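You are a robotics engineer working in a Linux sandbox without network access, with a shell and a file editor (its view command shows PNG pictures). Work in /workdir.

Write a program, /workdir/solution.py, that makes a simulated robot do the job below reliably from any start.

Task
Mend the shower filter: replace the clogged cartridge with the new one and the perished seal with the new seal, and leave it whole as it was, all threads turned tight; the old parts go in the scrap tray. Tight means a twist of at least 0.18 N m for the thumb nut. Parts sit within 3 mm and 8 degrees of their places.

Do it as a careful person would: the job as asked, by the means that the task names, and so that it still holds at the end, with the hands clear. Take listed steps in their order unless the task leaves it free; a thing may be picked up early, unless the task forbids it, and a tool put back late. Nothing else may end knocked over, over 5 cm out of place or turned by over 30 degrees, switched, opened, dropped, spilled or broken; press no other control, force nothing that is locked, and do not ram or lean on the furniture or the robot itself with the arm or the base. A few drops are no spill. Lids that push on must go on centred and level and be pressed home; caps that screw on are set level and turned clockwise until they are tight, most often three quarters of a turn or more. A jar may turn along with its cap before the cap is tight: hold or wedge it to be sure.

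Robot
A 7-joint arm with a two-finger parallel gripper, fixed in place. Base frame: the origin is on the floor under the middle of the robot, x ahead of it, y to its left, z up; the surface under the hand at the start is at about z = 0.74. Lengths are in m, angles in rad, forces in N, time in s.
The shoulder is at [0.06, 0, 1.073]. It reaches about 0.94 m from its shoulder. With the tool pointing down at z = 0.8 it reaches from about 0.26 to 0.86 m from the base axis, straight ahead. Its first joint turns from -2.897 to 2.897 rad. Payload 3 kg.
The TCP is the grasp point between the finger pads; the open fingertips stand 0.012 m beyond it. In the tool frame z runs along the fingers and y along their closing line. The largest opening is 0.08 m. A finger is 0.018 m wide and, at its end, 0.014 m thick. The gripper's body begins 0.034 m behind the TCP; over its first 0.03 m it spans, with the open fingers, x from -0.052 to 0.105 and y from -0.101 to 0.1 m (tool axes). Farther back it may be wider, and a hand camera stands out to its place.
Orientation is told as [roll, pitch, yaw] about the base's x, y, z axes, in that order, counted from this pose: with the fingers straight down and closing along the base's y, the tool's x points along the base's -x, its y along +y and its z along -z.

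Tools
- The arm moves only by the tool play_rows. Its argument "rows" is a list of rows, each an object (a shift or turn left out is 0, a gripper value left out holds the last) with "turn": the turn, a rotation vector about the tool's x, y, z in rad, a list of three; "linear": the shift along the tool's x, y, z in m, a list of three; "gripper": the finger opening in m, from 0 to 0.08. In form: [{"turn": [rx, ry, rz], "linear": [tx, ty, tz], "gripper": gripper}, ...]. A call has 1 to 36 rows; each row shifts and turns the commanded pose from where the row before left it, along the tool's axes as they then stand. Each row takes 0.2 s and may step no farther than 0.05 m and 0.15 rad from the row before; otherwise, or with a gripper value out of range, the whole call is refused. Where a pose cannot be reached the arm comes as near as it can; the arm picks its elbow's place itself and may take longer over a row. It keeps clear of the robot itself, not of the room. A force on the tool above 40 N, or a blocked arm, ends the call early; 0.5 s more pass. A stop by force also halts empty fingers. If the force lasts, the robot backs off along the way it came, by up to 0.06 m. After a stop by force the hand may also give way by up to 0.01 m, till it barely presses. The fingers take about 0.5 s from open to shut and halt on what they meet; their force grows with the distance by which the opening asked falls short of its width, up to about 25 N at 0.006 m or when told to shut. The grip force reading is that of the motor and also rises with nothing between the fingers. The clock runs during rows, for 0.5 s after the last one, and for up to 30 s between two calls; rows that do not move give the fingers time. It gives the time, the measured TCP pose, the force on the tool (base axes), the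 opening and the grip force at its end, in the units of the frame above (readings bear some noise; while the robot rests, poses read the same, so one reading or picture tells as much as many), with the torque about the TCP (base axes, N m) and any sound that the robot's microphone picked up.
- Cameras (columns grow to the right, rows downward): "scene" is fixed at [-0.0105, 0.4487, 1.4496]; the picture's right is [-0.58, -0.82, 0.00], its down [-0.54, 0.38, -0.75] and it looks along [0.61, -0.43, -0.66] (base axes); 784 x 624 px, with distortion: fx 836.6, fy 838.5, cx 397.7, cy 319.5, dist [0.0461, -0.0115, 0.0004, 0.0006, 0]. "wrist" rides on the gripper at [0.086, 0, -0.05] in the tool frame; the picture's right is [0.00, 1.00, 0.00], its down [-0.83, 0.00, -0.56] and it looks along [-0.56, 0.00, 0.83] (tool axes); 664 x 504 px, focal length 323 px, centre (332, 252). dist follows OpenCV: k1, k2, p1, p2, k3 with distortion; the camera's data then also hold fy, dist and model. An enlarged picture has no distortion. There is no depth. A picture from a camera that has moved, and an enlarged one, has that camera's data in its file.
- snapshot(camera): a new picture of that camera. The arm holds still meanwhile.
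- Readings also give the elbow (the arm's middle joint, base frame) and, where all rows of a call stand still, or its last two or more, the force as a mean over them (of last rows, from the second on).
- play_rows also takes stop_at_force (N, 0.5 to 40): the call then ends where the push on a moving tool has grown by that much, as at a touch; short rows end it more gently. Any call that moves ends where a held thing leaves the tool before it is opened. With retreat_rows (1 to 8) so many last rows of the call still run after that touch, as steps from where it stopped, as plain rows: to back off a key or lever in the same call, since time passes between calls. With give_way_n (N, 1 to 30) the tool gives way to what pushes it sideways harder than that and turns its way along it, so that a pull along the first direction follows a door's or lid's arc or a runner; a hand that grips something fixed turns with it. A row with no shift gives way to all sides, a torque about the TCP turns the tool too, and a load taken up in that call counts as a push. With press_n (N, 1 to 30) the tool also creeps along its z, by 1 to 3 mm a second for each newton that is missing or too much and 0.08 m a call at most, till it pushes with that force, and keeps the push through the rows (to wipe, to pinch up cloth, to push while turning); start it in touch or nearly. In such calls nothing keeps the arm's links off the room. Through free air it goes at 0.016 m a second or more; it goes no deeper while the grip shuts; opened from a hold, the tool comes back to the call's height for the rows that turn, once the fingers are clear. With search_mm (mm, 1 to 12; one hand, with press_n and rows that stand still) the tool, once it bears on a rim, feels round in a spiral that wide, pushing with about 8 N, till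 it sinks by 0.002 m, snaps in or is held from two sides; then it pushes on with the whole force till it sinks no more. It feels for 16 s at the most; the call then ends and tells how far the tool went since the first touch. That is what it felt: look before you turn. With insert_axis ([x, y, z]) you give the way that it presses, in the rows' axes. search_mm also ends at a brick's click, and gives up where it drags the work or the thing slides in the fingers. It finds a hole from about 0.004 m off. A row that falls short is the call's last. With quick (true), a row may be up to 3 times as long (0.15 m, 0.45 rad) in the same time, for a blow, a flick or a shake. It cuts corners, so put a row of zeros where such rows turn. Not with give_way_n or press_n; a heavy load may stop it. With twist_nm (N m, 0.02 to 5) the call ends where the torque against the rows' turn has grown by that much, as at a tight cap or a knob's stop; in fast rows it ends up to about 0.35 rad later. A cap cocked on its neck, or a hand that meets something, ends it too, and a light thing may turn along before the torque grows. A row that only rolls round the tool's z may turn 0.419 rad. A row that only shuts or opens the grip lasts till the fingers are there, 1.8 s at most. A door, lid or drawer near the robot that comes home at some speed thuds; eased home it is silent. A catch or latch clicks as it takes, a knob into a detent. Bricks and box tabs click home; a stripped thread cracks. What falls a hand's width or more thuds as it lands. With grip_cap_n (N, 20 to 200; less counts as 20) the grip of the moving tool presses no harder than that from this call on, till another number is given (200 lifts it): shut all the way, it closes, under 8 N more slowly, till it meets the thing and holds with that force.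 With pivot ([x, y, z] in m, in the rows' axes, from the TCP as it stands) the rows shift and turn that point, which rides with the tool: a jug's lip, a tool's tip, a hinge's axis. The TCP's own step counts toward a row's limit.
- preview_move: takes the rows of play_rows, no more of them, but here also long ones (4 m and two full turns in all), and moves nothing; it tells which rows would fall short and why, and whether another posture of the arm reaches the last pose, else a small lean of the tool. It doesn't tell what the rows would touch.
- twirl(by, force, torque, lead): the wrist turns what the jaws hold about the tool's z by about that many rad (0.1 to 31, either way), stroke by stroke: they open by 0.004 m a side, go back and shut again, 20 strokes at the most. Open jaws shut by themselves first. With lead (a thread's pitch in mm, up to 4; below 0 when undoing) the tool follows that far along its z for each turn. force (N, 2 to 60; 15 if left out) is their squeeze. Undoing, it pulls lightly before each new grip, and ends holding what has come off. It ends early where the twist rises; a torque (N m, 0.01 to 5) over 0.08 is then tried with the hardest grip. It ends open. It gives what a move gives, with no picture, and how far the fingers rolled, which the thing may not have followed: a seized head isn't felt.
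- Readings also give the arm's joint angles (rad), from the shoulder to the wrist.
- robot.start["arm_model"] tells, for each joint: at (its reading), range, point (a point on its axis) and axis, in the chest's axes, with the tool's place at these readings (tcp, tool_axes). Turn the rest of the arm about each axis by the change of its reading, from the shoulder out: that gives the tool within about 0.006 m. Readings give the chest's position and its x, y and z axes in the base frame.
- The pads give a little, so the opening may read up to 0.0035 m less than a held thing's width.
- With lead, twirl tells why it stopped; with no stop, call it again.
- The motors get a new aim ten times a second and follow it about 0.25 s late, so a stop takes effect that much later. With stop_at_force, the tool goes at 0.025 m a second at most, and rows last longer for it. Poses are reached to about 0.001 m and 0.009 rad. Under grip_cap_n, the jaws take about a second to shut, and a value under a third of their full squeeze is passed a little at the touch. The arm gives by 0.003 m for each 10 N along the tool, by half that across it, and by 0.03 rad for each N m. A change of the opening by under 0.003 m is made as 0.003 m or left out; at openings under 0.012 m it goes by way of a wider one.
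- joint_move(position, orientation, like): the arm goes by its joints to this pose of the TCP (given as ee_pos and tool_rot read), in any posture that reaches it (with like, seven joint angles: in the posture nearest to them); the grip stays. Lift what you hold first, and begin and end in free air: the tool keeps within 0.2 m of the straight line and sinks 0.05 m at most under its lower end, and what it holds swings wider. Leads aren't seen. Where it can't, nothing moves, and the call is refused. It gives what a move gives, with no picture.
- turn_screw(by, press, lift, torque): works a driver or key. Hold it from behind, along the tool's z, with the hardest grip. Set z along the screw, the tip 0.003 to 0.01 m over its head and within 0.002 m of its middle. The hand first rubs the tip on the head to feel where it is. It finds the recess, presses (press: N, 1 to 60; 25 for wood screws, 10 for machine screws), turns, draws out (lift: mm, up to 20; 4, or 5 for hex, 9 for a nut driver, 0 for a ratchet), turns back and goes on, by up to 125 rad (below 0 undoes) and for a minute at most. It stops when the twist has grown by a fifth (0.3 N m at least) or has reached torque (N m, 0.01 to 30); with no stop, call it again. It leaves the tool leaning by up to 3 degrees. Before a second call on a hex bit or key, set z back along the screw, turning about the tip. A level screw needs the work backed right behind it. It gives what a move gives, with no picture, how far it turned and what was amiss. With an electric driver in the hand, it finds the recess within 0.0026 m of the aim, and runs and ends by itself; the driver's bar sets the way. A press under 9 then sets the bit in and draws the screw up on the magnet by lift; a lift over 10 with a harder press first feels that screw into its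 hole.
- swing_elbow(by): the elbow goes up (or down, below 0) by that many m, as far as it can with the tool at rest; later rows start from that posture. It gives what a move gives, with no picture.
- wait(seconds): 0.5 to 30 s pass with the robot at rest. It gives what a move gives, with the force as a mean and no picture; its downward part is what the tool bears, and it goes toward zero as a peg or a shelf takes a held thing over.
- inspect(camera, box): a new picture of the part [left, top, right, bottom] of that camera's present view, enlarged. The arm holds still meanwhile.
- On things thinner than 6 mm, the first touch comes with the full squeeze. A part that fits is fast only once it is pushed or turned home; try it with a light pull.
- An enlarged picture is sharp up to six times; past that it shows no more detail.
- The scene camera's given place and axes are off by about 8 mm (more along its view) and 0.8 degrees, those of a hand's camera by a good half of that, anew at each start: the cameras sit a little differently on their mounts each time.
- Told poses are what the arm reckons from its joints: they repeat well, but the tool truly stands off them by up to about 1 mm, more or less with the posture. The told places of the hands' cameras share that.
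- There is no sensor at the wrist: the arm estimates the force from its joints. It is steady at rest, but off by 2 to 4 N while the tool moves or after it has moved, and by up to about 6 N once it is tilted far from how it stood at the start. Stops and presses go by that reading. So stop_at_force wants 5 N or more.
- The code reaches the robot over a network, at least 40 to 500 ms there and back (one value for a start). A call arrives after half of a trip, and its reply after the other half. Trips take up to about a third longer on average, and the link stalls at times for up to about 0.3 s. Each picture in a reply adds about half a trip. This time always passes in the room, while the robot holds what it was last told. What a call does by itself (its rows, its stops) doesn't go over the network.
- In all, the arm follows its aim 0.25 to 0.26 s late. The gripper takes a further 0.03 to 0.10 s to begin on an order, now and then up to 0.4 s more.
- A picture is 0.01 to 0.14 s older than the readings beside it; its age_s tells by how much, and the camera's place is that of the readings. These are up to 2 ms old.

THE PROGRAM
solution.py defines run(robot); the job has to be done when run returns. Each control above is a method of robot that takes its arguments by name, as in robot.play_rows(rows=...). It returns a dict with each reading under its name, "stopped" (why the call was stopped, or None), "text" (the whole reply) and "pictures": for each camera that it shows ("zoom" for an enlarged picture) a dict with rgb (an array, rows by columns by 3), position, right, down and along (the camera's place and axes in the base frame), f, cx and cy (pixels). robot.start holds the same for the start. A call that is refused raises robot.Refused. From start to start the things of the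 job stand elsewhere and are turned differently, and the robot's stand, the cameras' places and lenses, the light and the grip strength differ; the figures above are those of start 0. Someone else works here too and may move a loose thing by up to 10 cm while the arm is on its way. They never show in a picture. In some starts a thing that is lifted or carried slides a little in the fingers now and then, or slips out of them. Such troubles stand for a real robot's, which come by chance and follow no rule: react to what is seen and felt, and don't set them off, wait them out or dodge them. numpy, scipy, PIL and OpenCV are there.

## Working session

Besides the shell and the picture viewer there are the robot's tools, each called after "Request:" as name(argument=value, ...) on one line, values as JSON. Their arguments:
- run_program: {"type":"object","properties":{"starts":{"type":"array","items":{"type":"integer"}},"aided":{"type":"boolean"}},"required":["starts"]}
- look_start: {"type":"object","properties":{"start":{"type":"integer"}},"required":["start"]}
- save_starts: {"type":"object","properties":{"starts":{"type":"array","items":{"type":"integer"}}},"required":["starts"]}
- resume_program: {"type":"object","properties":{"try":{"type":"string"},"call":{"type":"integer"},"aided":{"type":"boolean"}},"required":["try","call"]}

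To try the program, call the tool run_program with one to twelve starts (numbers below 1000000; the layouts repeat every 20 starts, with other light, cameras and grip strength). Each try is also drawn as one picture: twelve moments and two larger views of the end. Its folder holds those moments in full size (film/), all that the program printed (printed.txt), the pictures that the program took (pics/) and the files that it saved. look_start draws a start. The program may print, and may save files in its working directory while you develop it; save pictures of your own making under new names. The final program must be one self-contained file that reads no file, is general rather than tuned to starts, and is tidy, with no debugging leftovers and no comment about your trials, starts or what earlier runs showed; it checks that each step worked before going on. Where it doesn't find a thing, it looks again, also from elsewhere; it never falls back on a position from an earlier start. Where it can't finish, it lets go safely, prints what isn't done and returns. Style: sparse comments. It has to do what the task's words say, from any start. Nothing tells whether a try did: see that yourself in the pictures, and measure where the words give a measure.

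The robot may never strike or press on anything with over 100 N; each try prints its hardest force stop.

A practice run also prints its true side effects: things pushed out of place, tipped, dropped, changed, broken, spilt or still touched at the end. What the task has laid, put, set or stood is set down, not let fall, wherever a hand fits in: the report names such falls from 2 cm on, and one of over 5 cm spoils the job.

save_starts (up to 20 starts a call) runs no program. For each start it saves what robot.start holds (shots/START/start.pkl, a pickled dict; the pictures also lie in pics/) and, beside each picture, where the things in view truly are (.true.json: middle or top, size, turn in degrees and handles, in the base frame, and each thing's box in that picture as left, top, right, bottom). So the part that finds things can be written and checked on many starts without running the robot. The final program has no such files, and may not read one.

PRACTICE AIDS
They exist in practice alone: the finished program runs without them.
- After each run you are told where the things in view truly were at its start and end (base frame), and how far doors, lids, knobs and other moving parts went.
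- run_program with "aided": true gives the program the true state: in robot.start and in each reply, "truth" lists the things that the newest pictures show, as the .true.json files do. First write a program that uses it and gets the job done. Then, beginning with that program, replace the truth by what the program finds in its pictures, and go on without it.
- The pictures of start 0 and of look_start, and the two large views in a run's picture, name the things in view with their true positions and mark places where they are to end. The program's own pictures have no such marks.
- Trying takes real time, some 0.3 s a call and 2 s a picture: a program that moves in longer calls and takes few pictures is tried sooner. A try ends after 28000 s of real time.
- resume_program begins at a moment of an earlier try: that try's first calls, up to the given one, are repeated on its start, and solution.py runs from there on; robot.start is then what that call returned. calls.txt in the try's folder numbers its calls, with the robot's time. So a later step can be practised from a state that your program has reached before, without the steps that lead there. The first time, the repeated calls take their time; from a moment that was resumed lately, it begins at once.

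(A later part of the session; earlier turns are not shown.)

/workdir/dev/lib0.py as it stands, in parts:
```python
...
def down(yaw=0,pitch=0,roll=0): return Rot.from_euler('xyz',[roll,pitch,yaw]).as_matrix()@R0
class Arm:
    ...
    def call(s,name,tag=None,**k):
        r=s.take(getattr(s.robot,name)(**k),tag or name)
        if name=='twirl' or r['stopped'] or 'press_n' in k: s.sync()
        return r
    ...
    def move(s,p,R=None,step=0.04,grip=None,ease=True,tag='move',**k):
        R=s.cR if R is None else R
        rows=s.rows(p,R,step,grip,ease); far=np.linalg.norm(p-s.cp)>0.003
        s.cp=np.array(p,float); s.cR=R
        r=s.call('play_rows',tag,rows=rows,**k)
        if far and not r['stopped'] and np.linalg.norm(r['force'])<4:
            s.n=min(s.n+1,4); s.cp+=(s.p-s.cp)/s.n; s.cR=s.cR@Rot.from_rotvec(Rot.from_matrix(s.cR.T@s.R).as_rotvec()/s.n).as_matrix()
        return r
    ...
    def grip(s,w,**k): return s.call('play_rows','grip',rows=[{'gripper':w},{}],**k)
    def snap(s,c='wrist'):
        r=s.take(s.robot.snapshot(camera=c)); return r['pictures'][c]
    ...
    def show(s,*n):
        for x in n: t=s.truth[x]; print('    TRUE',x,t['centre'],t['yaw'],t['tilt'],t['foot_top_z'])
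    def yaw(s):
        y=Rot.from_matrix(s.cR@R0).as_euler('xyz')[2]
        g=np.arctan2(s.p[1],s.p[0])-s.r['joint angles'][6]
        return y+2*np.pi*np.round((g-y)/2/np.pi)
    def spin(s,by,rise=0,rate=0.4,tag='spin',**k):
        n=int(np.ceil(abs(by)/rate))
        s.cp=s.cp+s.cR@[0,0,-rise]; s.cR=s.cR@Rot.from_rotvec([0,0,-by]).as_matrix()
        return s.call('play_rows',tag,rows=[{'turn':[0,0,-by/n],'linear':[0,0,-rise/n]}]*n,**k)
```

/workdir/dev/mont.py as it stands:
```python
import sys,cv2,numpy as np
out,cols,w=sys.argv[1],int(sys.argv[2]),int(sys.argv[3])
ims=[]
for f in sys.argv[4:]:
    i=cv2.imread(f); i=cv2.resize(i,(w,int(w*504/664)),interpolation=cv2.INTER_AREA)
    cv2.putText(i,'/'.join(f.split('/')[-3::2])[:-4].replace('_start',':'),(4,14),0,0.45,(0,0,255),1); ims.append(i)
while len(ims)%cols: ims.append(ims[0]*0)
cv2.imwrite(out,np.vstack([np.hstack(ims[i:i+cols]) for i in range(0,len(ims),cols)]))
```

```bash
cd /workdir; d=$(ls -d runs/* | tail -1); grep -v "^move.*st=None$" $d/printed.txt | cut -c1-150 | sed 's/mean force.*//' | awk 'NR<14 || NR>34' | grep -v "^grip.* g=0\.[0-9] "; tail -3 $d/calls.txt
```

```text
start      t=0.0 p=[0.4803, -0.0439, 1.0264] r=[0.0, 0.002, -0.002] F=[0.0, 0.0, 0.0] T=[0.0, 0.01, 0.0] o=0.0801 g=0.1 st=None
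spin       t=2.0 p=[0.4802, -0.0434, 1.0261] r=[0.004, 0.004, 2.41] F=[0.8, 0.5, -0.6] T=[0.0, 0.08, 0.06] o=0.0801 g=0.1 st=None
spin       t=9.9 p=[0.5583, 0.1324, 1.0003] r=[0.002, -0.002, -1.309] F=[-0.5, 1.1, -0.5] T=[-0.16, -0.05, 0.15] o=0.0801 g=0.2 st=None
move       t=15.6 p=[0.5593, 0.1324, 0.8829] r=[0.0, -0.002, -1.3] F=[-0.3, 0.3, 1.4] T=[-0.03, 0.06, 0.13] o=0.0441 g=0.0 st=stopped in row 8: the fo
grip       t=17.8 p=[0.5582, 0.1317, 0.8936] r=[0.002, -0.002, -1.171] F=[0.7, 0.2, 0.1] T=[-0.08, 0.09, 0.04] o=0.0315 g=25.2 st=None 
spin       t=21.6 p=[0.5586, 0.1318, 0.8945] r=[0.002, -0.002, 3.033] F=[0.5, 0.4, 0.0] T=[0.02, 0.11, -0.01] o=0.0315 g=24.5 st=None
spin       t=25.6 p=[0.5583, 0.1318, 0.895] r=[0.004, 0.002, -1.18] F=[0.9, 0.9, -0.4] T=[-0.09, 0.13, 0.16] o=0.0444 g=0.0 st=None
    TRUE thumb nut [0.559, 0.132, 0.891] 117.0 0 [0.881, 0.902]
    TRUE filter head [0.559, 0.132, 0.817] -124.0 0 [0.74, 0.894]
grip       t=26.8 p=[0.5582, 0.1321, 0.895] r=[0.002, 0.002, -1.169] F=[-0.7, 0.0, -0.5] T=[-0.05, 0.18, 0.13] o=0.0312 g=25.3 st=None 
spin       t=30.4 p=[0.5587, 0.1317, 0.8958] r=[0.0, -0.002, 3.03] F=[1.4, 1.1, -4.4] T=[-0.13, 0.01, -0.01] o=0.0312 g=25.2 st=None
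grip       t=65.5 p=[0.5583, 0.1319, 0.9012] r=[0.001, 0.004, -1.174] F=[-0.5, -0.1, 0.7] T=[0.08, -0.01, 0.04] o=0.0309 g=25.1 st=None 
spin       t=69.1 p=[0.5585, 0.1316, 0.902] r=[0.0, -0.003, 3.028] F=[0.6, -0.7, 0.3] T=[0.12, 0.02, -0.03] o=0.0309 g=24.8 st=None
spin       t=73.1 p=[0.5582, 0.1319, 0.9025] r=[0.004, 0.004, -1.18] F=[0.6, -0.3, 0.0] T=[-0.01, 0.25, 0.06] o=0.0441 g=0.2 st=None
    TRUE thumb nut [0.559, 0.132, 0.895] -119.0 0 [0.885, 0.906]
    TRUE filter head [0.559, 0.132, 0.817] -124.0 0 [0.74, 0.894]
grip       t=74.3 p=[0.5581, 0.1319, 0.9024] r=[0.002, 0.003, -1.176] F=[0.2, -0.5, -0.4] T=[-0.07, 0.23, 0.07] o=0.0309 g=25.1 st=None 
spin       t=78.0 p=[0.5587, 0.132, 0.9032] r=[-0.002, 0.002, 3.026] F=[1.1, 1.8, -3.0] T=[-0.3, 0.14, 0.07] o=0.0309 g=24.9 st=None
pull       t=79.2 p=[0.5586, 0.132, 0.9032] r=[0.0, 0.002, 3.023] F=[0.2, 1.5, -1.4] T=[-0.15, 0.12, 0.06] o=0.0309 g=24.5 st=stopped in row 3: the fo
spin       t=84.4 p=[0.5588, 0.1319, 0.8995] r=[0.003, 0.005, -1.183] F=[1.4, 0.5, -0.4] T=[-0.05, 0.18, 0.05] o=0.0438 g=0.0 st=None
    TRUE thumb nut [0.559, 0.132, 0.896] 122.0 0 [0.886, 0.907]
    TRUE filter head [0.559, 0.132, 0.817] -124.0 0 [0.74, 0.894]
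grip       t=85.6 p=[0.5584, 0.1319, 0.8993] r=[0.0, 0.003, -1.18] F=[0.4, -0.1, -0.6] T=[0.01, 0.16, 0.05] o=0.0309 g=24.6 st=None 
spin       t=89.2 p=[0.5583, 0.1318, 0.9003] r=[-0.002, -0.001, 3.028] F=[-1.0, 2.6, 0.5] T=[-0.24, 0.17, 0.08] o=0.0309 g=25.3 st=None
pull       t=90.3 p=[0.5581, 0.132, 0.9003] r=[0.0, 0.002, 3.028] F=[0.7, 0.5, 0.5] T=[-0.08, 0.17, 0.09] o=0.0309 g=24.8 st=stopped in row 3: the for
spin       t=95.1 p=[0.5594, 0.1319, 0.9002] r=[0.0, 0.002, -1.183] F=[0.8, 0.7, -0.9] T=[-0.22, -0.02, 0.02] o=0.0438 g=0.1 st=None
    TRUE thumb nut [0.559, 0.132, 0.897] 4.0 0 [0.887, 0.908]
    TRUE filter head [0.559, 0.132, 0.817] -124.0 0 [0.74, 0.894]
grip       t=96.3 p=[0.5586, 0.1311, 0.8997] r=[0.0, 0.002, -1.18] F=[-2.0, -0.9, -0.9] T=[-0.21, 0.02, 0.02] o=0.0306 g=24.4 st=None 
spin       t=100.1 p=[0.558, 0.1318, 0.9011] r=[-0.002, -0.002, 3.025] F=[-4.1, 0.1, 0.4] T=[0.03, 0.18, 0.05] o=0.0306 g=25.1 st=None
pull       t=102.1 p=[0.559, 0.1316, 0.9132] r=[-0.003, 0.002, 3.02] F=[1.0, -0.6, 0.1] T=[0.05, 0.11, 0.07] o=0.0306 g=24.8 st=None
spin       t=106.1 p=[0.5594, 0.1319, 0.9401] r=[0.005, -0.002, 0.002] F=[0.4, 0.3, 0.3] T=[-0.11, 0.02, -0.02] o=0.0306 g=24.3 st=None
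    TRUE thumb nut [0.559, 0.132, 0.947] 73.0 0 [0.937, 0.958]
    TRUE filter head [0.559, 0.132, 0.817] -124.0 0 [0.74, 0.894]
move       t=109.8 p=[0.4703, -0.1203, 0.9503] r=[0.002, 0.002, 0.0] F=[0.4, 1.0, -0.3] T=[-0.15, 0.02, 0.04] o=0.0 g=19.4 st=stopped in row 11: the h
set        t=114.1 p=[0.4702, -0.1195, 0.7521] r=[0.002, 0.002, 0.0] F=[-0.4, 0.3, -1.0] T=[-0.07, -0.03, 0.06] o=0.0 g=18.8 st=stopped in row 7: the 
    TRUE thumb nut [0.509, -0.111, 0.75] 72.0 0 [0.74, 0.761]
grip       t=124.4 p=[0.5598, 0.1316, 0.8843] r=[0.0, 0.002, 0.0] F=[0.8, 0.2, 1.0] T=[0.03, 0.1, 0.1] o=0.0228 g=24.9 st=None 
    TRUE perished seal [0.559, 0.132, 0.912] -123.0 0 [0.908, 0.917]
    TRUE filter head [0.559, 0.132, 0.817] -124.0 0 [0.74, 0.894]
set        t=133.8 p=[0.5943, 0.3867, 0.7574] r=[0.0, 0.002, 0.0] F=[0.7, -0.1, 1.5] T=[0.04, 0.05, 0.11] o=0.0228 g=24.5 st=stopped in row 6: the for
    TRUE perished seal [0.593, 0.387, 0.748] -123.0 0 [0.744, 0.753]
grip       t=144.2 p=[0.5595, 0.1318, 0.8656] r=[0.002, 0.002, 0.0] F=[0.9, 1.0, 1.0] T=[-0.12, 0.11, 0.1] o=0.057 g=24.9 st=None 
    TRUE filter cover [0.558, 0.132, 0.953] -124.0 0 [0.91, 0.996]
    TRUE filter head [0.559, 0.132, 0.817] -124.0 0 [0.74, 0.894]
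    TRUE clogged cartridge [0.559, 0.132, 0.847] -124.0 0 [0.829, 0.865]
set        t=154.8 p=[0.441, 0.0003, 0.8207] r=[0.002, 0.002, 0.0] F=[0.6, -0.6, 0.4] T=[0.02, 0.11, 0.04] o=0.057 g=25.0 st=stopped in row 7: the for
    TRUE filter cover [0.44, 0.0, 0.783] -124.0 0 [0.74, 0.826]
grip       t=163.9 p=[0.5585, 0.1317, 0.8655] r=[0.0, -0.004, 0.0] F=[0.6, 1.0, 0.8] T=[-0.11, 0.04, 0.01] o=0.0432 g=24.6 st=None 
    TRUE clogged cartridge [0.559, 0.132, 0.922] -124.0 0 [0.904, 0.94]
    TRUE filter head [0.559, 0.132, 0.817] -124.0 0 [0.74, 0.894]
    TRUE carbon block [0.559, 0.131, 0.811] -124.0 0 [0.793, 0.829]
set        t=173.0 p=[0.5943, 0.3165, 0.7805] r=[0.0, -0.004, 0.0] F=[0.5, 0.3, 1.4] T=[-0.07, 0.03, 0.15] o=0.0432 g=24.7 st=stopped in row 7: the fo
    TRUE clogged cartridge [0.595, 0.317, 0.762] -124.0 0 [0.744, 0.78]
move       t=185.4 p=[0.5943, -0.0952, 0.7919] r=[-0.002, 0.0, 0.003] F=[0.2, 0.3, -0.9] T=[-0.09, -0.1, 0.07] o=0.0702 g=0.0 st=stopped in row 4: the
grip       t=187.0 p=[0.5943, -0.0952, 0.7919] r=[-0.002, 0.002, 0.003] F=[0.3, 0.5, -1.0] T=[-0.08, -0.08, 0.07] o=0.0 g=17.2 st=None 
move       t=188.2 p=[0.5942, -0.0951, 0.8107] r=[-0.002, 0.0, 0.003] F=[-0.4, 0.5, -2.0] T=[-0.01, -0.08, 0.0] o=0.0 g=17.4 st=None stops so far: 1, 
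    TRUE new cartridge [0.585, -0.118, 0.762] -94.0 0 [0.744, 0.78]
move       t=189.9 p=[0.5944, -0.095, 0.9414] r=[-0.002, 0.002, 0.003] F=[-0.4, 1.1, -0.8] T=[-0.11, -0.02, 0.02] o=0.0 g=17.1 st=None stops so far: 1
move       t=192.3 p=[0.5589, 0.1324, 0.9429] r=[-0.004, 0.002, 0.003] F=[-0.8, 0.7, 1.3] T=[-0.19, -0.16, 0.11] o=0.0 g=16.6 st=None stops so far: 1,
    TRUE new cartridge [0.585, -0.118, 0.762] -94.0 0 [0.744, 0.78]
    TRUE filter head [0.559, 0.132, 0.817] -124.0 0 [0.74, 0.894]
insert     t=195.6 p=[0.5579, 0.1318, 0.9058] r=[-0.002, 0.002, 0.003] F=[-1.1, 0.4, 0.3] T=[-0.1, -0.02, 0.12] o=0.0 g=17.4 st=stopped in row 12: the
    TRUE new cartridge [0.585, -0.118, 0.762] -94.0 0 [0.744, 0.78]
    TRUE filter head [0.559, 0.132, 0.817] -124.0 0 [0.74, 0.894]
move       t=197.9 p=[0.5598, 0.1319, 0.9293] r=[-0.002, 0.002, 0.003] F=[0.7, -0.1, -1.2] T=[0.04, 0.13, 0.01] o=0.0705 g=0.1 st=None stops so far: 1
    TRUE new cartridge [0.585, -0.118, 0.762] -94.0 0 [0.744, 0.78]
    TRUE filter head [0.559, 0.132, 0.817] -124.0 0 [0.74, 0.894]
move       t=200.1 p=[0.44, -0.0006, 0.9494] r=[-0.002, 0.0, 0.003] F=[-1.1, 0.6, 1.0] T=[-0.07, 0.0, 0.13] o=0.0801 g=0.0 st=None stops so far: 1, th
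move       t=201.2 p=[0.4406, 0.0007, 0.8709] r=[-0.002, 0.002, 0.003] F=[-0.7, 0.3, -0.3] T=[0.0, -0.11, 0.09] o=0.0801 g=0.1 st=None stops so far: 1
move       t=202.8 p=[0.441, 0.0007, 0.8215] r=[-0.002, 0.002, 0.003] F=[-0.7, 0.0, 0.4] T=[-0.02, -0.03, 0.16] o=0.0801 g=0.0 st=None stops so far: 1
grip       t=204.2 p=[0.4408, 0.0007, 0.8215] r=[-0.002, 0.0, 0.003] F=[-0.8, 0.1, 0.2] T=[-0.02, -0.02, 0.17] o=0.057 g=24.8 st=None 
move       t=205.8 p=[0.4399, 0.0001, 0.8505] r=[-0.002, 0.002, 0.003] F=[-1.0, 1.3, -1.2] T=[-0.23, -0.02, -0.06] o=0.057 g=25.1 st=None stops so far
    TRUE filter cover [0.44, 0.0, 0.812] -124.0 0 [0.769, 0.855]
move       t=207.7 p=[0.4405, -0.0001, 0.9868] r=[0.003, 0.003, 0.001] F=[-0.1, 1.7, -1.3] T=[-0.15, -0.06, -0.01] o=0.057 g=25.0 st=None stops so far
move       t=209.7 p=[0.5596, 0.132, 0.9863] r=[0.003, 0.002, 0.003] F=[1.0, -1.2, -0.3] T=[0.16, -0.01, 0.06] o=0.057 g=24.8 st=None stops so far: 1,
    TRUE filter cover [0.56, 0.132, 0.947] -125.0 0 [0.904, 0.991]
    TRUE filter head [0.559, 0.132, 0.817] -124.0 0 [0.74, 0.894]
insert     t=217.1 p=[0.5594, 0.1315, 0.8668] r=[0.003, 0.002, 0.001] F=[-0.1, 0.1, 2.1] T=[-0.17, 0.12, 0.06] o=0.057 g=24.8 st=stopped in row 33: th
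    TRUE filter cover [0.56, 0.132, 0.828] -125.0 0 [0.785, 0.871]
    TRUE filter head [0.559, 0.132, 0.817] -124.0 0 [0.74, 0.894]
move       t=219.6 p=[0.5587, 0.1323, 0.9298] r=[0.003, 0.002, 0.003] F=[0.9, 1.3, -0.6] T=[-0.12, 0.07, 0.01] o=0.0801 g=0.1 st=None stops so far: 1,
    TRUE filter cover [0.558, 0.133, 0.828] -123.0 0 [0.785, 0.871]
    TRUE filter head [0.559, 0.132, 0.817] -124.0 0 [0.74, 0.894]
move       t=222.8 p=[0.5897, -0.1647, 0.9499] r=[0.002, -0.002, -0.003] F=[0.2, 0.5, 0.6] T=[-0.06, 0.08, 0.03] o=0.0501 g=0.0 st=None stops so far: 
move       t=224.6 p=[0.5899, -0.1648, 0.8072] r=[0.002, -0.002, -0.003] F=[0.9, 1.7, -0.1] T=[-0.23, -0.07, 0.13] o=0.0501 g=0.0 st=None stops so far
move       t=226.1 p=[0.5931, -0.1658, 0.7914] r=[0.021, -0.007, 0.002] F=[-0.2, 0.2, 4.2] T=[0.11, 0.1, 0.08] o=0.0501 g=0.1 st=stopped in row 4: the
grip       t=227.6 p=[0.5929, -0.1657, 0.7919] r=[0.016, -0.009, 0.002] F=[-0.1, 1.1, 3.5] T=[0.03, -0.03, 0.05] o=0.0 g=19.4 st=None 
move       t=228.4 p=[0.5923, -0.1653, 0.7915] r=[0.016, -0.014, 0.0] F=[2.7, -0.2, 10.0] T=[0.15, -0.02, 0.01] o=0.0 g=20.0 st=None stops so far: 2, 
    TRUE new seal [0.592, -0.169, 0.748] -96.0 0 [0.744, 0.753]
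move       t=230.2 p=[0.5895, -0.1635, 0.9179] r=[0.014, -0.009, 0.002] F=[0.3, 0.4, 0.0] T=[-0.05, 0.08, 0.01] o=0.0 g=19.5 st=None stops so far: 2, 
move       t=233.2 p=[0.5586, 0.1327, 0.917] r=[0.012, -0.009, 0.002] F=[0.7, -0.3, 0.6] T=[0.09, 0.04, 0.02] o=0.0 g=19.3 st=None stops so far: 2, th
    TRUE new seal [0.591, -0.169, 0.748] -96.0 0 [0.744, 0.753]
    TRUE filter head [0.559, 0.132, 0.817] -124.0 0 [0.74, 0.894]
insert     t=234.9 p=[0.5593, 0.1325, 0.9058] r=[0.014, -0.009, 0.002] F=[0.1, 0.0, 1.3] T=[-0.06, 0.04, 0.11] o=0.0 g=19.9 st=stopped in row 5: the f
    TRUE new seal [0.591, -0.169, 0.748] -96.0 0 [0.744, 0.753]
    TRUE filter head [0.559, 0.132, 0.817] -124.0 0 [0.74, 0.894]
move       t=237.3 p=[0.5591, 0.1322, 0.9303] r=[0.014, -0.011, 0.002] F=[0.0, 0.5, -0.7] T=[-0.13, -0.01, -0.06] o=0.0495 g=0.0 st=None stops so far:
    TRUE new seal [0.591, -0.169, 0.748] -96.0 0 [0.744, 0.753]
    TRUE filter head [0.559, 0.132, 0.817] -124.0 0 [0.74, 0.894]
move       t=240.0 p=[0.5087, -0.111, 0.9502] r=[0.002, 0.002, -0.002] F=[-0.2, 0.7, -0.2] T=[-0.02, 0.01, 0.1] o=0.0597 g=0.0 st=None stops so far: 2
move       t=241.8 p=[0.5083, -0.1114, 0.8032] r=[0.002, 0.002, -0.002] F=[1.2, -0.2, 0.3] T=[-0.01, 0.12, 0.14] o=0.0597 g=0.0 st=None stops so far: 
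move       t=243.4 p=[0.5088, -0.1114, 0.7533] r=[0.002, 0.002, -0.002] F=[0.8, -0.2, -0.1] T=[-0.06, 0.11, 0.06] o=0.0597 g=0.0 st=None stops so far:
grip       t=244.8 p=[0.5088, -0.1113, 0.7535] r=[0.002, 0.002, -0.002] F=[0.6, -0.2, 0.0] T=[-0.06, 0.09, 0.04] o=0.0306 g=25.3 st=None 
move       t=246.4 p=[0.5089, -0.1107, 0.7834] r=[0.002, 0.002, -0.002] F=[-0.6, 0.5, 0.1] T=[-0.01, 0.01, -0.01] o=0.0306 g=24.7 st=None stops so far
    TRUE thumb nut [0.509, -0.111, 0.781] 72.0 0 [0.77, 0.791]
move       t=248.3 p=[0.5087, -0.1109, 0.9183] r=[0.0, 0.002, -0.002] F=[0.5, -0.5, -1.1] T=[0.07, -0.05, 0.01] o=0.0306 g=25.1 st=None stops so far: 
move       t=250.9 p=[0.5598, 0.1324, 0.9182] r=[0.0, 0.002, -0.002] F=[0.1, -0.7, -0.6] T=[-0.03, -0.02, 0.1] o=0.0306 g=24.9 st=None stops so far: 2
    TRUE thumb nut [0.56, 0.132, 0.915] 72.0 0 [0.905, 0.926]
    TRUE filter head [0.559, 0.132, 0.817] -124.0 0 [0.74, 0.894]
insert     t=252.8 p=[0.5598, 0.1318, 0.9056] r=[0.0, 0.002, -0.002] F=[-0.5, 0.1, 0.6] T=[-0.04, -0.08, 0.17] o=0.0306 g=24.9 st=stopped in row 5: th
    TRUE thumb nut [0.56, 0.132, 0.903] 73.0 1 [0.892, 0.914]
    TRUE filter head [0.559, 0.132, 0.817] -124.0 0 [0.74, 0.894]
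167 251.0 s snapshot
168 252.8 s play_rows
169 252.8 s snapshot
```

```bash
cd /workdir; d=runs/007_start0; grep -m1 "the h.*" $d/printed.txt | grep -o "st=.*" | cut -c1-300; grep "t=109.8\|t=185.4" $d/printed.txt | grep -o "st=.*"| cut -c1-400;  ls $d/pics/*wrist.png | xargs -n1 basename | cut -c1-3 | tr '\n' ' '; python3 dev/mont.py dev/m.png 4 480 $(ls $d/pics/*wrist.png | sed -n '7p;8p;9p;10p;18p;19p;20p;21p;22p;23p;29p;30p;31p;32p;33p;34p')
```

```text
st=stopped in row 11: the held thing left the tool; the commanded pose is now the measured one heard: thud stopped in row 11: the held thing left the tool; the commanded pose is now the measured one
st=stopped in row 11: the held thing left the tool; the commanded pose is now the measured one heard: thud stopped in row 11: the held thing left the tool; the commanded pose is now the measured one
st=stopped in row 4: the force on the tool passed its limit at 40 N (the readings are from after the stop); the commanded pose is now the measured one stops so far: 1, the hardest at 40 N stopped in row 4: the force on the tool passed its limit at 40 N (the readings are from after the stop); the commanded pose is now the measured one
000 003 006 009 011 072 080 083 086 089 096 100 102 106 113 116 118 122 128 132 136 138 142 145 147 151 154 156 159 163 165 169 172 174 177 181 183 186 189 191 195 198 200 
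```

View /workdir/dev/m.png

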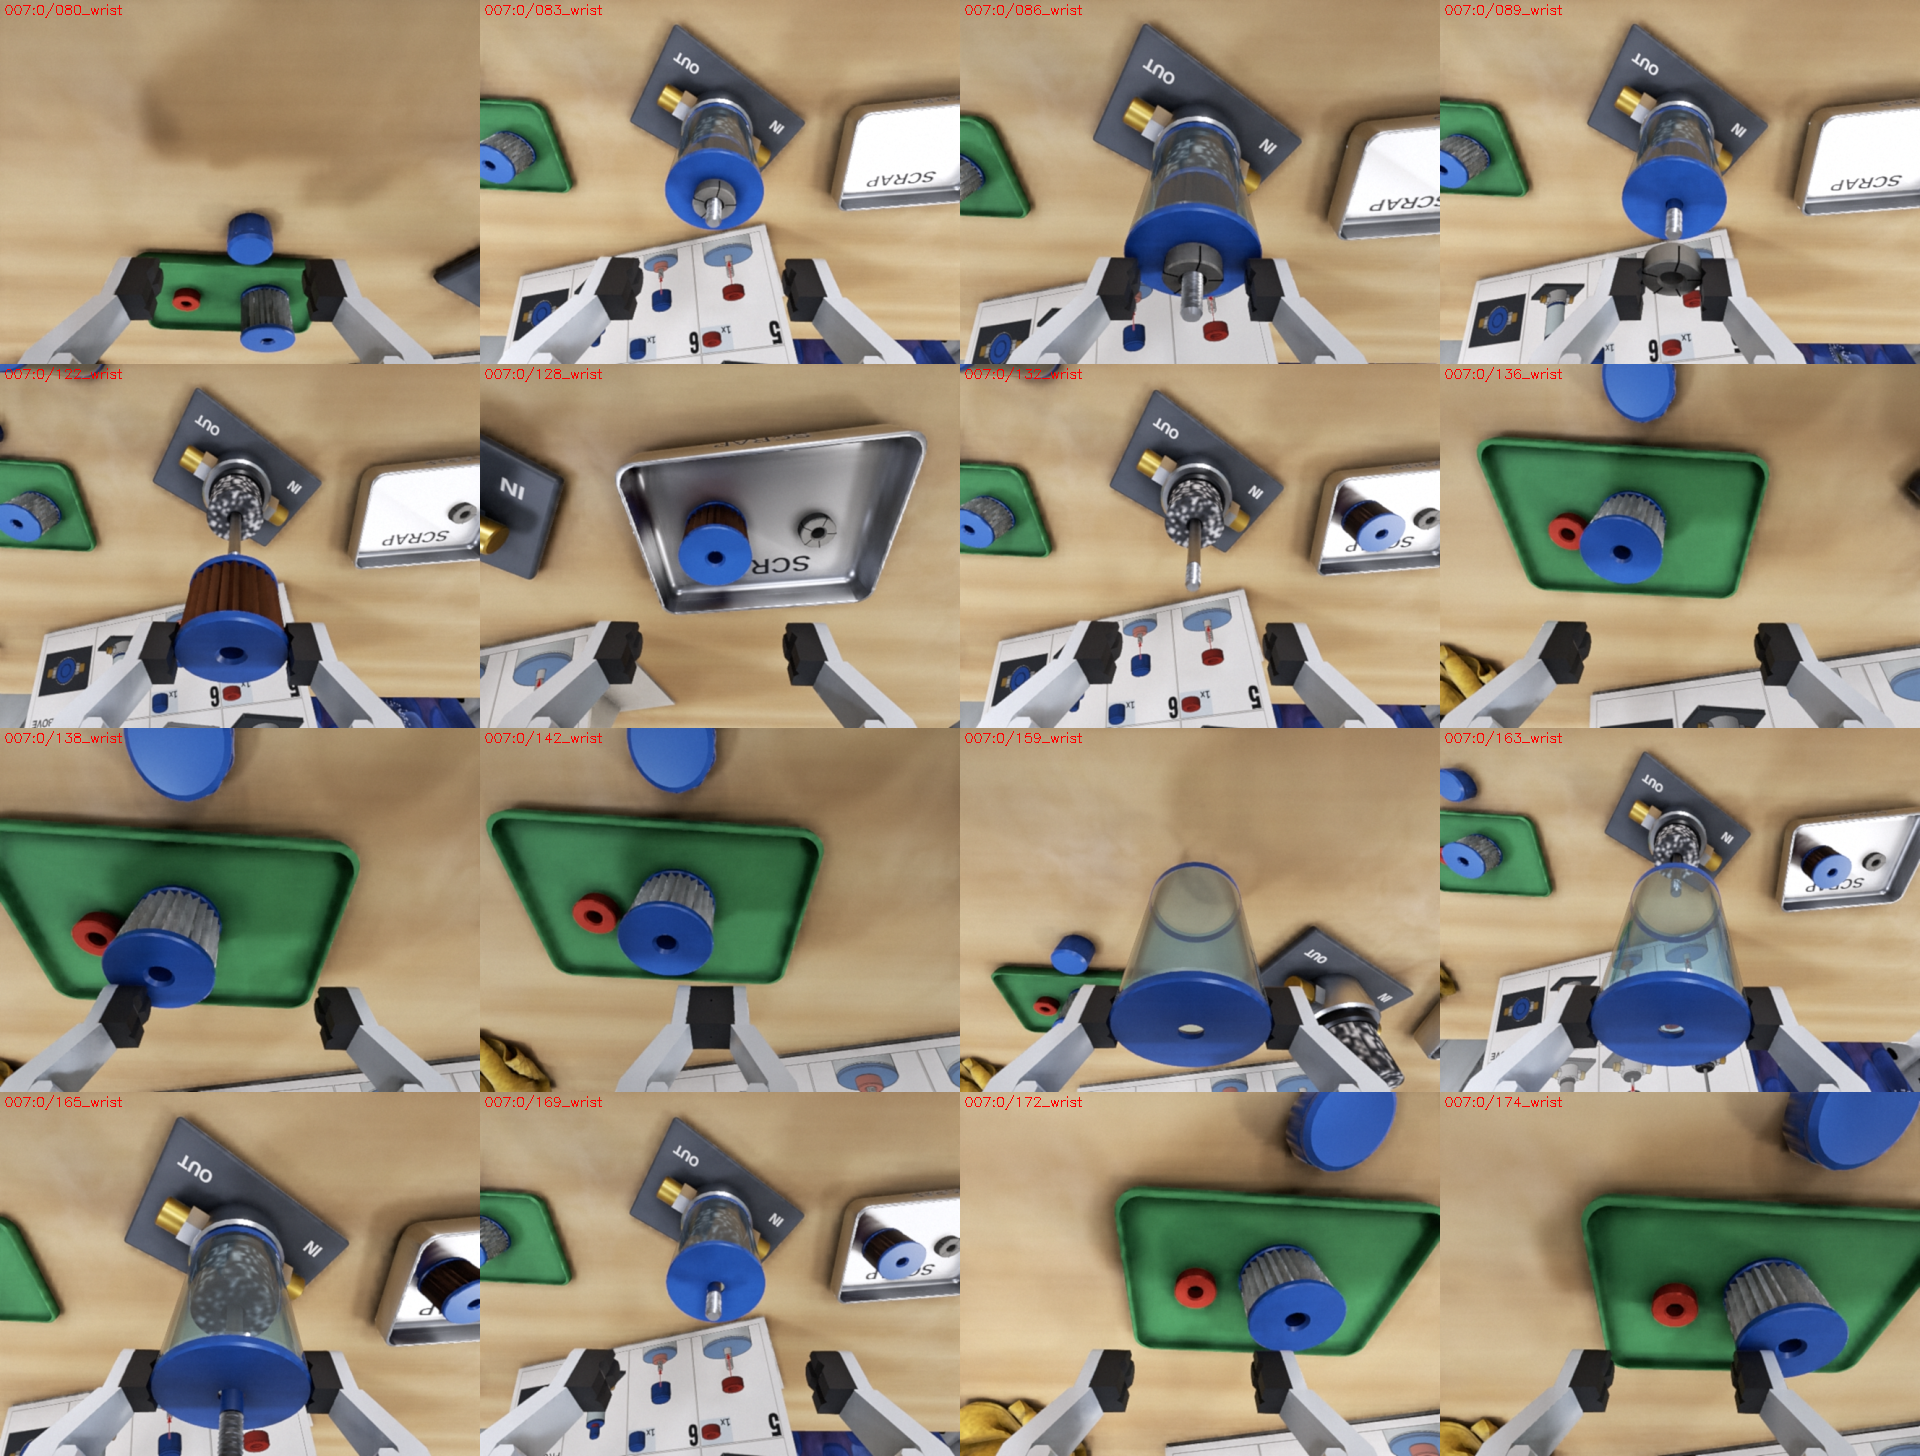

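```bash
cd /workdir; grep " 10[0-9]\.[0-9] s" runs/007_start0/calls.txt; cat > dev/t6.py <<'E'
def run(robot):
    a=Arm(robot); a.snap(); R=down(0)
    h=np.array([0.559,0.1317]); az=np.arctan2(h[1],h[0])
    P=lambda xy,z: np.array([xy[0],xy[1],z])
    a.move(P(h,0.925),down(az+2.8)); a.snap(); a.show('thumb nut')
    r=a.move(P(h,0.89),step=0.002,ease=False,stop_at_force=5,tag='insert'); a.snap(); a.show('thumb nut')
    for i in range(12):
        k=dict(press_n=5) if i<1 else {}
        r=a.spin(-4.2,-4.2/6.283*0.00125 if i else 0,rate=0.25 if i<6 else 0.1 if False else 0.2,twist_nm=0.25,**k)
        a.call('wait',seconds=0.5); a.snap(); a.show('thumb nut','filter head')
        if r['stopped']: break
        a.grip(0.044); a.spin(4.2); a.grip(0)
    for i in range(12):
        a.spin(-0.06); a.snap(); a.show('thumb nut','filter head')
    a.grip(0.044)
E
cat dev/lib0.py dev/t6.py > solution.py
```

```text
51 100.1 s play_rows
52 102.1 s play_rows
53 103.7 s play_rows
54 106.1 s play_rows
55 106.9 s play_rows
56 107.0 s snapshot
57 109.8 s play_rows
```

Request:
resume_program(try="007_start0", call=52, aided=true)

```text
start 0: the program ran to its end; ended at 134 s after 39 calls; force stops 0; side effects: none; picture: runs/008_start0/film.png
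truly, at the start (base frame, m): filter head middle [0.559, 0.132, 0.817], turned -124.0 degrees; carbon block middle [0.559, 0.132, 0.811], turned -124.0 degrees; new cartridge middle [0.594, -0.095, 0.762], turned -93.0 degrees; filter cover middle [0.559, 0.132, 0.828], turned -124.0 degrees; new seal middle [0.59, -0.165, 0.748], turned -93.0 degrees; thumb nut middle [0.559, 0.132, 0.89], turned -124.0 degrees; clogged cartridge middle [0.559, 0.132, 0.847], turned -124.0 degrees; perished seal middle [0.559, 0.132, 0.875], turned -124.0 degrees; scrap top [0.594, 0.347, 0.744], turned -84.0 degrees; filter tray middle [0.592, -0.125, 0.745], turned -93.0 degrees; filter leaflet middle [0.862, 0.026, 0.873], turned -73.0 degrees
truly, at the end (base frame, m): filter head middle [0.559, 0.132, 0.817], turned -124.0 degrees; carbon block middle [0.56, 0.132, 0.811], turned -124.0 degrees; new cartridge middle [0.594, -0.095, 0.762], turned -93.0 degrees; filter cover middle [0.559, 0.132, 0.828], turned -124.0 degrees; new seal middle [0.59, -0.165, 0.748], turned -93.0 degrees; thumb nut middle [0.559, 0.132, 0.897], turned -154.0 degrees; clogged cartridge middle [0.56, 0.132, 0.847], turned -124.0 degrees; perished seal middle [0.559, 0.132, 0.876], turned -124.0 degrees; scrap top [0.594, 0.347, 0.744], turned -84.0 degrees; scrap tray middle [0.594, 0.347, 0.754], turned -84.0 degrees; filter tray middle [0.592, -0.125, 0.745], turned -93.0 degrees; filter leaflet middle [0.862, 0.026, 0.873], turned -73.0 degrees
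, 0.721] F=[0.0, 0.3, 1.1] T=[-0.07, 0.1, 0.08] o=0.0306 g=25.0 st=None
    TRUE thumb nut [0.559, 0.132, 0.897] -126.0 0 [0.887, 0.908]
    TRUE filter head [0.559, 0.132, 0.817] -124.0 0 [0.74, 0.894]
spin       t=126.1 p=[0.5574, 0.1314, 0.8981] r=[-0.005, 0.002, 0.656] F=[-0.2, 0.1, 0.5] T=[0.03, 0.07, 0.05] o=0.0306 g=25.1 st=None
    TRUE thumb nut [0.559, 0.132, 0.897] -130.0 0 [0.887, 0.908]
    TRUE filter head [0.559, 0.132, 0.817] -124.0 0 [0.74, 0.894]
spin       t=127.0 p=[0.5574, 0.1314, 0.8981] r=[-0.006, 0.002, 0.599] F=[-2.9, 2.2, 0.9] T=[-0.05, -0.04, 0.09] o=0.0306 g=25.3 st=None
    TRUE thumb nut [0.559, 0.132, 0.897] -133.0 0 [0.887, 0.908]
    TRUE filter head [0.559, 0.132, 0.817] -124.0 0 [0.74, 0.894]
spin       t=128.0 p=[0.5574, 0.1314, 0.8981] r=[-0.005, 0.002, 0.537] F=[-3.5, 2.8, 0.9] T=[-0.03, -0.09, 0.16] o=0.0306 g=25.1 st=None
    TRUE thumb nut [0.559, 0.132, 0.897] -137.0 0 [0.887, 0.908]
    TRUE filter head [0.559, 0.132, 0.817] -124.0 0 [0.74, 0.894]
spin       t=129.0 p=[0.5573, 0.1315, 0.8981] r=[-0.007, 0.002, 0.478] F=[-3.1, 2.4, 0.2] T=[-0.02, -0.09, 0.03] o=0.0306 g=25.3 st=None
    TRUE thumb nut [0.559, 0.132, 0.897] -140.0 0 [0.886, 0.908]
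    TRUE filter head [0.559, 0.132, 0.817] -124.0 0 [0.74, 0.894]
spin       t=130.0 p=[0.5573, 0.1315, 0.8981] r=[-0.007, 0.003, 0.419] F=[-3.5, 2.2, -0.3] T=[0.02, -0.1, 0.08] o=0.0306 g=25.3 st=None
    TRUE thumb nut [0.559, 0.132, 0.897] -143.0 0 [0.886, 0.908]
    TRUE filter head [0.559, 0.132, 0.817] -124.0 0 [0.74, 0.894]
spin       t=131.0 p=[0.5573, 0.1316, 0.898] r=[-0.007, 0.004, 0.363] F=[-3.6, 2.4, 0.0] T=[0.0, -0.12, 0.11] o=0.0306 g=25.3 st=None
    TRUE thumb nut [0.559, 0.132, 0.897] -147.0 0 [0.886, 0.908]
    TRUE filter head [0.559, 0.132, 0.817] -124.0 0 [0.74, 0.894]
spin       t=132.0 p=[0.5573, 0.1316, 0.898] r=[-0.007, 0.003, 0.302] F=[-2.9, 3.3, 0.3] T=[-0.01, -0.05, 0.12] o=0.0306 g=24.6 st=None
    TRUE thumb nut [0.559, 0.132, 0.897] -150.0 0 [0.886, 0.907]
    TRUE filter head [0.559, 0.132, 0.817] -124.0 0 [0.74, 0.894]
spin       t=132.9 p=[0.5573, 0.1317, 0.898] r=[-0.005, 0.0, 0.241] F=[-2.7, 3.5, 0.8] T=[0.01, -0.04, 0.04] o=0.0306 g=25.1 st=None
    TRUE thumb nut [0.559, 0.132, 0.897] -154.0 0 [0.886, 0.908]
    TRUE filter head [0.559, 0.132, 0.817] -124.0 0 [0.74, 0.894]
grip       t=134.3 p=[0.5581, 0.1311, 0.898] r=[-0.005, 0.0, 0.241] F=[-0.1, 1.1, 0.5] T=[0.01, -0.04, -0.01] o=0.0438 g=0.1 st=None mean force: [-0.67, 1.65, 0.5]
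```

```bash
cd /workdir; d=$(ls -d runs/* | tail -1); python3 - $d <<'E'
import sys,re
for l in open(sys.argv[1]+'/printed.txt'):
    l=l.rstrip()
    if l.startswith('grip') : continue
    if 'TRUE' in l: print(' |',re.sub(r'\[0.5\d+, 0.1\d+, 0.\d+\]','',l[9:]) if 'head' in l else l[15:],end=''); continue
    m=re.match(r'(\w+) +t=(\S+) p=(\[.*?\]) r=\[.*?, .*?, (.*?)\] F=(\[.*?\]) T=\[.*?, .*?, (.*?)\] o=\S+ g=\S+ st=(.{0,60})',l)
    print('\n'+' '.join(m.groups()).replace('None mean force','')[:140] if m else l,end='')
E
```

```text
start 102.1 [0.559, 0.1317, 0.9133] 3.019 [1.0, -0.6, 0.1] 0.07 None
move 103.1 [0.5592, 0.1317, 0.9252] 3.035 [0.6, -0.4, 0.1] 0.04 None | nut [0.561, 0.132, 0.923] -113.0 0 [0.912, 0.933]
insert 106.2 [0.5593, 0.1314, 0.9064] 3.034 [0.5, -0.6, 0.3] 0.1 stopped in row 12: the force on the tool changed by as much  | nut [0.56, 0.131, 0.904] -113.0 0 [0.893, 0.914]
spin 110.4 [0.5584, 0.1313, 0.9003] -1.175 [-3.7, -1.2, 7.0] 0.16 None
wait 111.5 [0.5584, 0.1313, 0.9003] -1.175 [-3.9, -1.1, 7.0] 0.15 : [-3.89, -1.08, 7.12] | nut [0.559, 0.132, 0.898] 6.0 0 [0.887, 0.908] | filter head  -124.0 0 [0.74, 0.894]
spin 116.1 [0.559, 0.1323, 0.8986] 3.042 [0.5, -0.9, 0.3] 0.0 None
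spin 120.2 [0.5576, 0.1312, 0.8982] 0.96 [-0.2, 1.1, 0.6] 0.14 stopped in row 10: the torque grew by the amount asked; the 
wait 121.3 [0.5576, 0.1312, 0.8982] 0.96 [-0.2, 1.4, 0.6] 0.12 : [-0.17, 1.23, 0.61] | nut [0.559, 0.132, 0.897] -113.0 0 [0.887, 0.908] | filter head  -124.0 0 [0.74, 0.894]
spin 122.2 [0.5576, 0.1312, 0.8982] 0.901 [-0.6, 1.8, 0.6] 0.07 None | nut [0.559, 0.132, 0.897] -116.0 0 [0.887, 0.908] | filter head  -124.0 0 [0.74, 0.894]
spin 123.2 [0.5575, 0.1312, 0.8981] 0.838 [0.3, 1.1, 1.5] 0.03 None | nut [0.559, 0.132, 0.897] -120.0 0 [0.887, 0.908] | filter head  -124.0 0 [0.74, 0.894]
spin 124.1 [0.5575, 0.1313, 0.8981] 0.78 [0.1, 0.3, 1.2] 0.03 None | nut [0.559, 0.132, 0.897] -123.0 0 [0.887, 0.908] | filter head  -124.0 0 [0.74, 0.894]
spin 125.1 [0.5574, 0.1313, 0.8981] 0.721 [0.0, 0.3, 1.1] 0.08 None | nut [0.559, 0.132, 0.897] -126.0 0 [0.887, 0.908] | filter head  -124.0 0 [0.74, 0.894]
spin 126.1 [0.5574, 0.1314, 0.8981] 0.656 [-0.2, 0.1, 0.5] 0.05 None | nut [0.559, 0.132, 0.897] -130.0 0 [0.887, 0.908] | filter head  -124.0 0 [0.74, 0.894]
spin 127.0 [0.5574, 0.1314, 0.8981] 0.599 [-2.9, 2.2, 0.9] 0.09 None | nut [0.559, 0.132, 0.897] -133.0 0 [0.887, 0.908] | filter head  -124.0 0 [0.74, 0.894]
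spin 128.0 [0.5574, 0.1314, 0.8981] 0.537 [-3.5, 2.8, 0.9] 0.16 None | nut [0.559, 0.132, 0.897] -137.0 0 [0.887, 0.908] | filter head  -124.0 0 [0.74, 0.894]
spin 129.0 [0.5573, 0.1315, 0.8981] 0.478 [-3.1, 2.4, 0.2] 0.03 None | nut [0.559, 0.132, 0.897] -140.0 0 [0.886, 0.908] | filter head  -124.0 0 [0.74, 0.894]
spin 130.0 [0.5573, 0.1315, 0.8981] 0.419 [-3.5, 2.2, -0.3] 0.08 None | nut [0.559, 0.132, 0.897] -143.0 0 [0.886, 0.908] | filter head  -124.0 0 [0.74, 0.894]
spin 131.0 [0.5573, 0.1316, 0.898] 0.363 [-3.6, 2.4, 0.0] 0.11 None | nut [0.559, 0.132, 0.897] -147.0 0 [0.886, 0.908] | filter head  -124.0 0 [0.74, 0.894]
spin 132.0 [0.5573, 0.1316, 0.898] 0.302 [-2.9, 3.3, 0.3] 0.12 None | nut [0.559, 0.132, 0.897] -150.0 0 [0.886, 0.907] | filter head  -124.0 0 [0.74, 0.894]
spin 132.9 [0.5573, 0.1317, 0.898] 0.241 [-2.7, 3.5, 0.8] 0.04 None | nut [0.559, 0.132, 0.897] -154.0 0 [0.886, 0.908] | filter head  -124.0 0 [0.74, 0.894]
```

```bash
cd /workdir; tail -2 runs/008_start0/calls.txt; cat > dev/t6.py <<'E'
def run(robot):
    a=Arm(robot); a.snap(); R=down(0)
    h=np.array([0.559,0.1317]); az=np.arctan2(h[1],h[0])
    P=lambda xy,z: np.array([xy[0],xy[1],z])
    a.spin(az+2.8-a.yaw()); a.move(P(h,0.899),down(az+2.8))
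    for i in range(6):
        a.grip(0)
        r=a.spin(-4.2,-4.2/6.283*0.00125,rate=0.3,tag='stroke')
        a.grip(0.044); a.spin(4.2,tag='grip')
    a.snap(); a.show('thumb nut','filter head')
    a.grip(0)
    for i in range(14): a.spin(-0.3,-0.3/6.283*0.00125)
    a.snap(); a.show('thumb nut','filter head')
    a.grip(0.044); a.spin(4.2,tag='grip'); a.grip(0)
    for i in range(30):
        r=a.spin(-0.1); a.snap(); a.show('thumb nut','filter head')
        if abs(a.truth['filter head']['yaw']+124)>15: break
    a.grip(0.044)
E
cat dev/lib0.py dev/t6.py > solution.py; cat > dev/tw.py <<'E'
import sys,re
for l in open(sys.argv[1]+'/printed.txt'):
    l=l.rstrip()
    if l.startswith('grip') : continue
    if 'TRUE' in l: print(' |',l.split(']')[1].split()[0] , l.split('[')[-1] if 'nut' in l else '',end=''); continue
    m=re.match(r'(\w+) +t=(\S+) p=\[.*?, .*?, (.*?)\] r=\[.*?, .*?, (.*?)\] F=(\[.*?\]) T=\[.*?, .*?, (.*?)\] o=\S+ g=\S+ st=(.*)',l)
    print('\n'+re.sub(r'None|mean force: \[.*?\]','',' '.join(m.groups()))[:240] if m else l,end='')
E
```

```text
90 133.1 s snapshot
91 134.3 s play_rows
```

Request:
resume_program(try="008_start0", call=91, aided=true)

```text
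start 0: the program ran to its end; ended at 243 s after 108 calls; force stops 0; side effects: none; picture: runs/009_start0/film.png
truly, at the start (base frame, m): filter head middle [0.559, 0.132, 0.817], turned -124.0 degrees; carbon block middle [0.559, 0.132, 0.811], turned -124.0 degrees; new cartridge middle [0.594, -0.095, 0.762], turned -93.0 degrees; filter cover middle [0.559, 0.132, 0.828], turned -124.0 degrees; new seal middle [0.59, -0.165, 0.748], turned -93.0 degrees; thumb nut middle [0.559, 0.132, 0.89], turned -124.0 degrees; clogged cartridge middle [0.559, 0.132, 0.847], turned -124.0 degrees; perished seal middle [0.559, 0.132, 0.875], turned -124.0 degrees; scrap top [0.594, 0.347, 0.744], turned -84.0 degrees; filter tray middle [0.592, -0.125, 0.745], turned -93.0 degrees; filter leaflet middle [0.862, 0.026, 0.873], turned -73.0 degrees
truly, at the end (base frame, m): filter head middle [0.559, 0.132, 0.817], turned -124.0 degrees; carbon block middle [0.56, 0.132, 0.811], turned -124.0 degrees; new cartridge middle [0.594, -0.095, 0.762], turned -93.0 degrees; filter cover middle [0.559, 0.132, 0.828], turned -124.0 degrees; new seal middle [0.59, -0.165, 0.748], turned -93.0 degrees; thumb nut middle [0.559, 0.132, 0.891], turned 144.0 degrees; clogged cartridge middle [0.56, 0.132, 0.847], turned -124.0 degrees; perished seal middle [0.559, 0.132, 0.876], turned -124.0 degrees; scrap top [0.594, 0.347, 0.744], turned -84.0 degrees; scrap tray middle [0.594, 0.347, 0.754], turned -84.0 degrees; filter tray middle [0.592, -0.125, 0.745], turned -93.0 degrees; filter leaflet middle [0.862, 0.026, 0.873], turned -73.0 degrees
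1318, 0.8879] r=[0.002, 0.002, 0.834] F=[-0.7, 0.8, -3.9] T=[0.06, 0.1, 0.05] o=0.0318 g=24.8 st=None
    TRUE thumb nut [0.559, 0.132, 0.891] -170.0 0 [0.88, 0.901]
    TRUE filter head [0.559, 0.132, 0.817] -124.0 0 [0.74, 0.894]
spin       t=233.7 p=[0.558, 0.1318, 0.8878] r=[0.002, 0.002, 0.737] F=[0.4, 1.9, -3.9] T=[0.04, 0.14, 0.08] o=0.0318 g=25.2 st=None
    TRUE thumb nut [0.559, 0.132, 0.891] -176.0 0 [0.88, 0.901]
    TRUE filter head [0.559, 0.132, 0.817] -124.0 0 [0.74, 0.894]
spin       t=234.7 p=[0.5583, 0.1316, 0.8879] r=[0.003, 0.003, 0.635] F=[-1.0, 2.8, -2.6] T=[-0.1, 0.19, 0.1] o=0.0318 g=24.6 st=None
    TRUE thumb nut [0.559, 0.132, 0.891] 178.0 0 [0.88, 0.901]
    TRUE filter head [0.559, 0.132, 0.817] -124.0 0 [0.74, 0.894]
spin       t=235.6 p=[0.5581, 0.1318, 0.8878] r=[0.002, 0.004, 0.536] F=[-2.0, 2.5, -2.8] T=[-0.17, 0.17, 0.08] o=0.0318 g=24.4 st=None
    TRUE thumb nut [0.559, 0.132, 0.891] 173.0 0 [0.88, 0.901]
    TRUE filter head [0.559, 0.132, 0.817] -124.0 0 [0.74, 0.894]
spin       t=236.6 p=[0.5581, 0.1318, 0.8879] r=[0.002, 0.004, 0.44] F=[0.0, 2.8, -3.7] T=[-0.31, 0.17, -0.04] o=0.0318 g=24.6 st=None
    TRUE thumb nut [0.559, 0.132, 0.891] 167.0 0 [0.88, 0.901]
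    TRUE filter head [0.559, 0.132, 0.817] -124.0 0 [0.74, 0.894]
spin       t=237.6 p=[0.5581, 0.1318, 0.8878] r=[0.002, 0.003, 0.34] F=[-1.2, 2.2, -3.8] T=[-0.21, 0.05, -0.04] o=0.0318 g=24.6 st=None
    TRUE thumb nut [0.559, 0.132, 0.891] 161.0 0 [0.88, 0.901]
    TRUE filter head [0.559, 0.132, 0.817] -124.0 0 [0.74, 0.894]
spin       t=238.5 p=[0.558, 0.1319, 0.8878] r=[0.0, 0.004, 0.239] F=[-1.2, 1.2, -4.6] T=[-0.07, -0.14, 0.08] o=0.0318 g=25.0 st=None
    TRUE thumb nut [0.559, 0.132, 0.891] 156.0 0 [0.88, 0.901]
    TRUE filter head [0.559, 0.132, 0.817] -124.0 0 [0.74, 0.894]
spin       t=239.4 p=[0.5584, 0.1317, 0.8879] r=[0.003, 0.005, 0.136] F=[-2.0, 1.7, -2.7] T=[0.0, 0.13, 0.04] o=0.0318 g=24.9 st=None
    TRUE thumb nut [0.56, 0.132, 0.891] 150.0 0 [0.88, 0.901]
    TRUE filter head [0.559, 0.132, 0.817] -124.0 0 [0.74, 0.895]
spin       t=240.4 p=[0.5581, 0.132, 0.8878] r=[0.0, 0.003, 0.037] F=[-2.1, 0.8, -3.3] T=[0.16, 0.1, 0.09] o=0.0318 g=24.8 st=None
    TRUE thumb nut [0.559, 0.132, 0.891] 144.0 0 [0.88, 0.901]
    TRUE filter head [0.559, 0.132, 0.817] -124.0 0 [0.74, 0.894]
grip       t=242.9 p=[0.558, 0.1323, 0.8868] r=[0.0, 0.002, 0.037] F=[0.9, -0.5, -0.6] T=[0.07, 0.13, 0.07] o=0.0438 g=0.0 st=None mean force: [0.35, -0.36, -0.7]
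```

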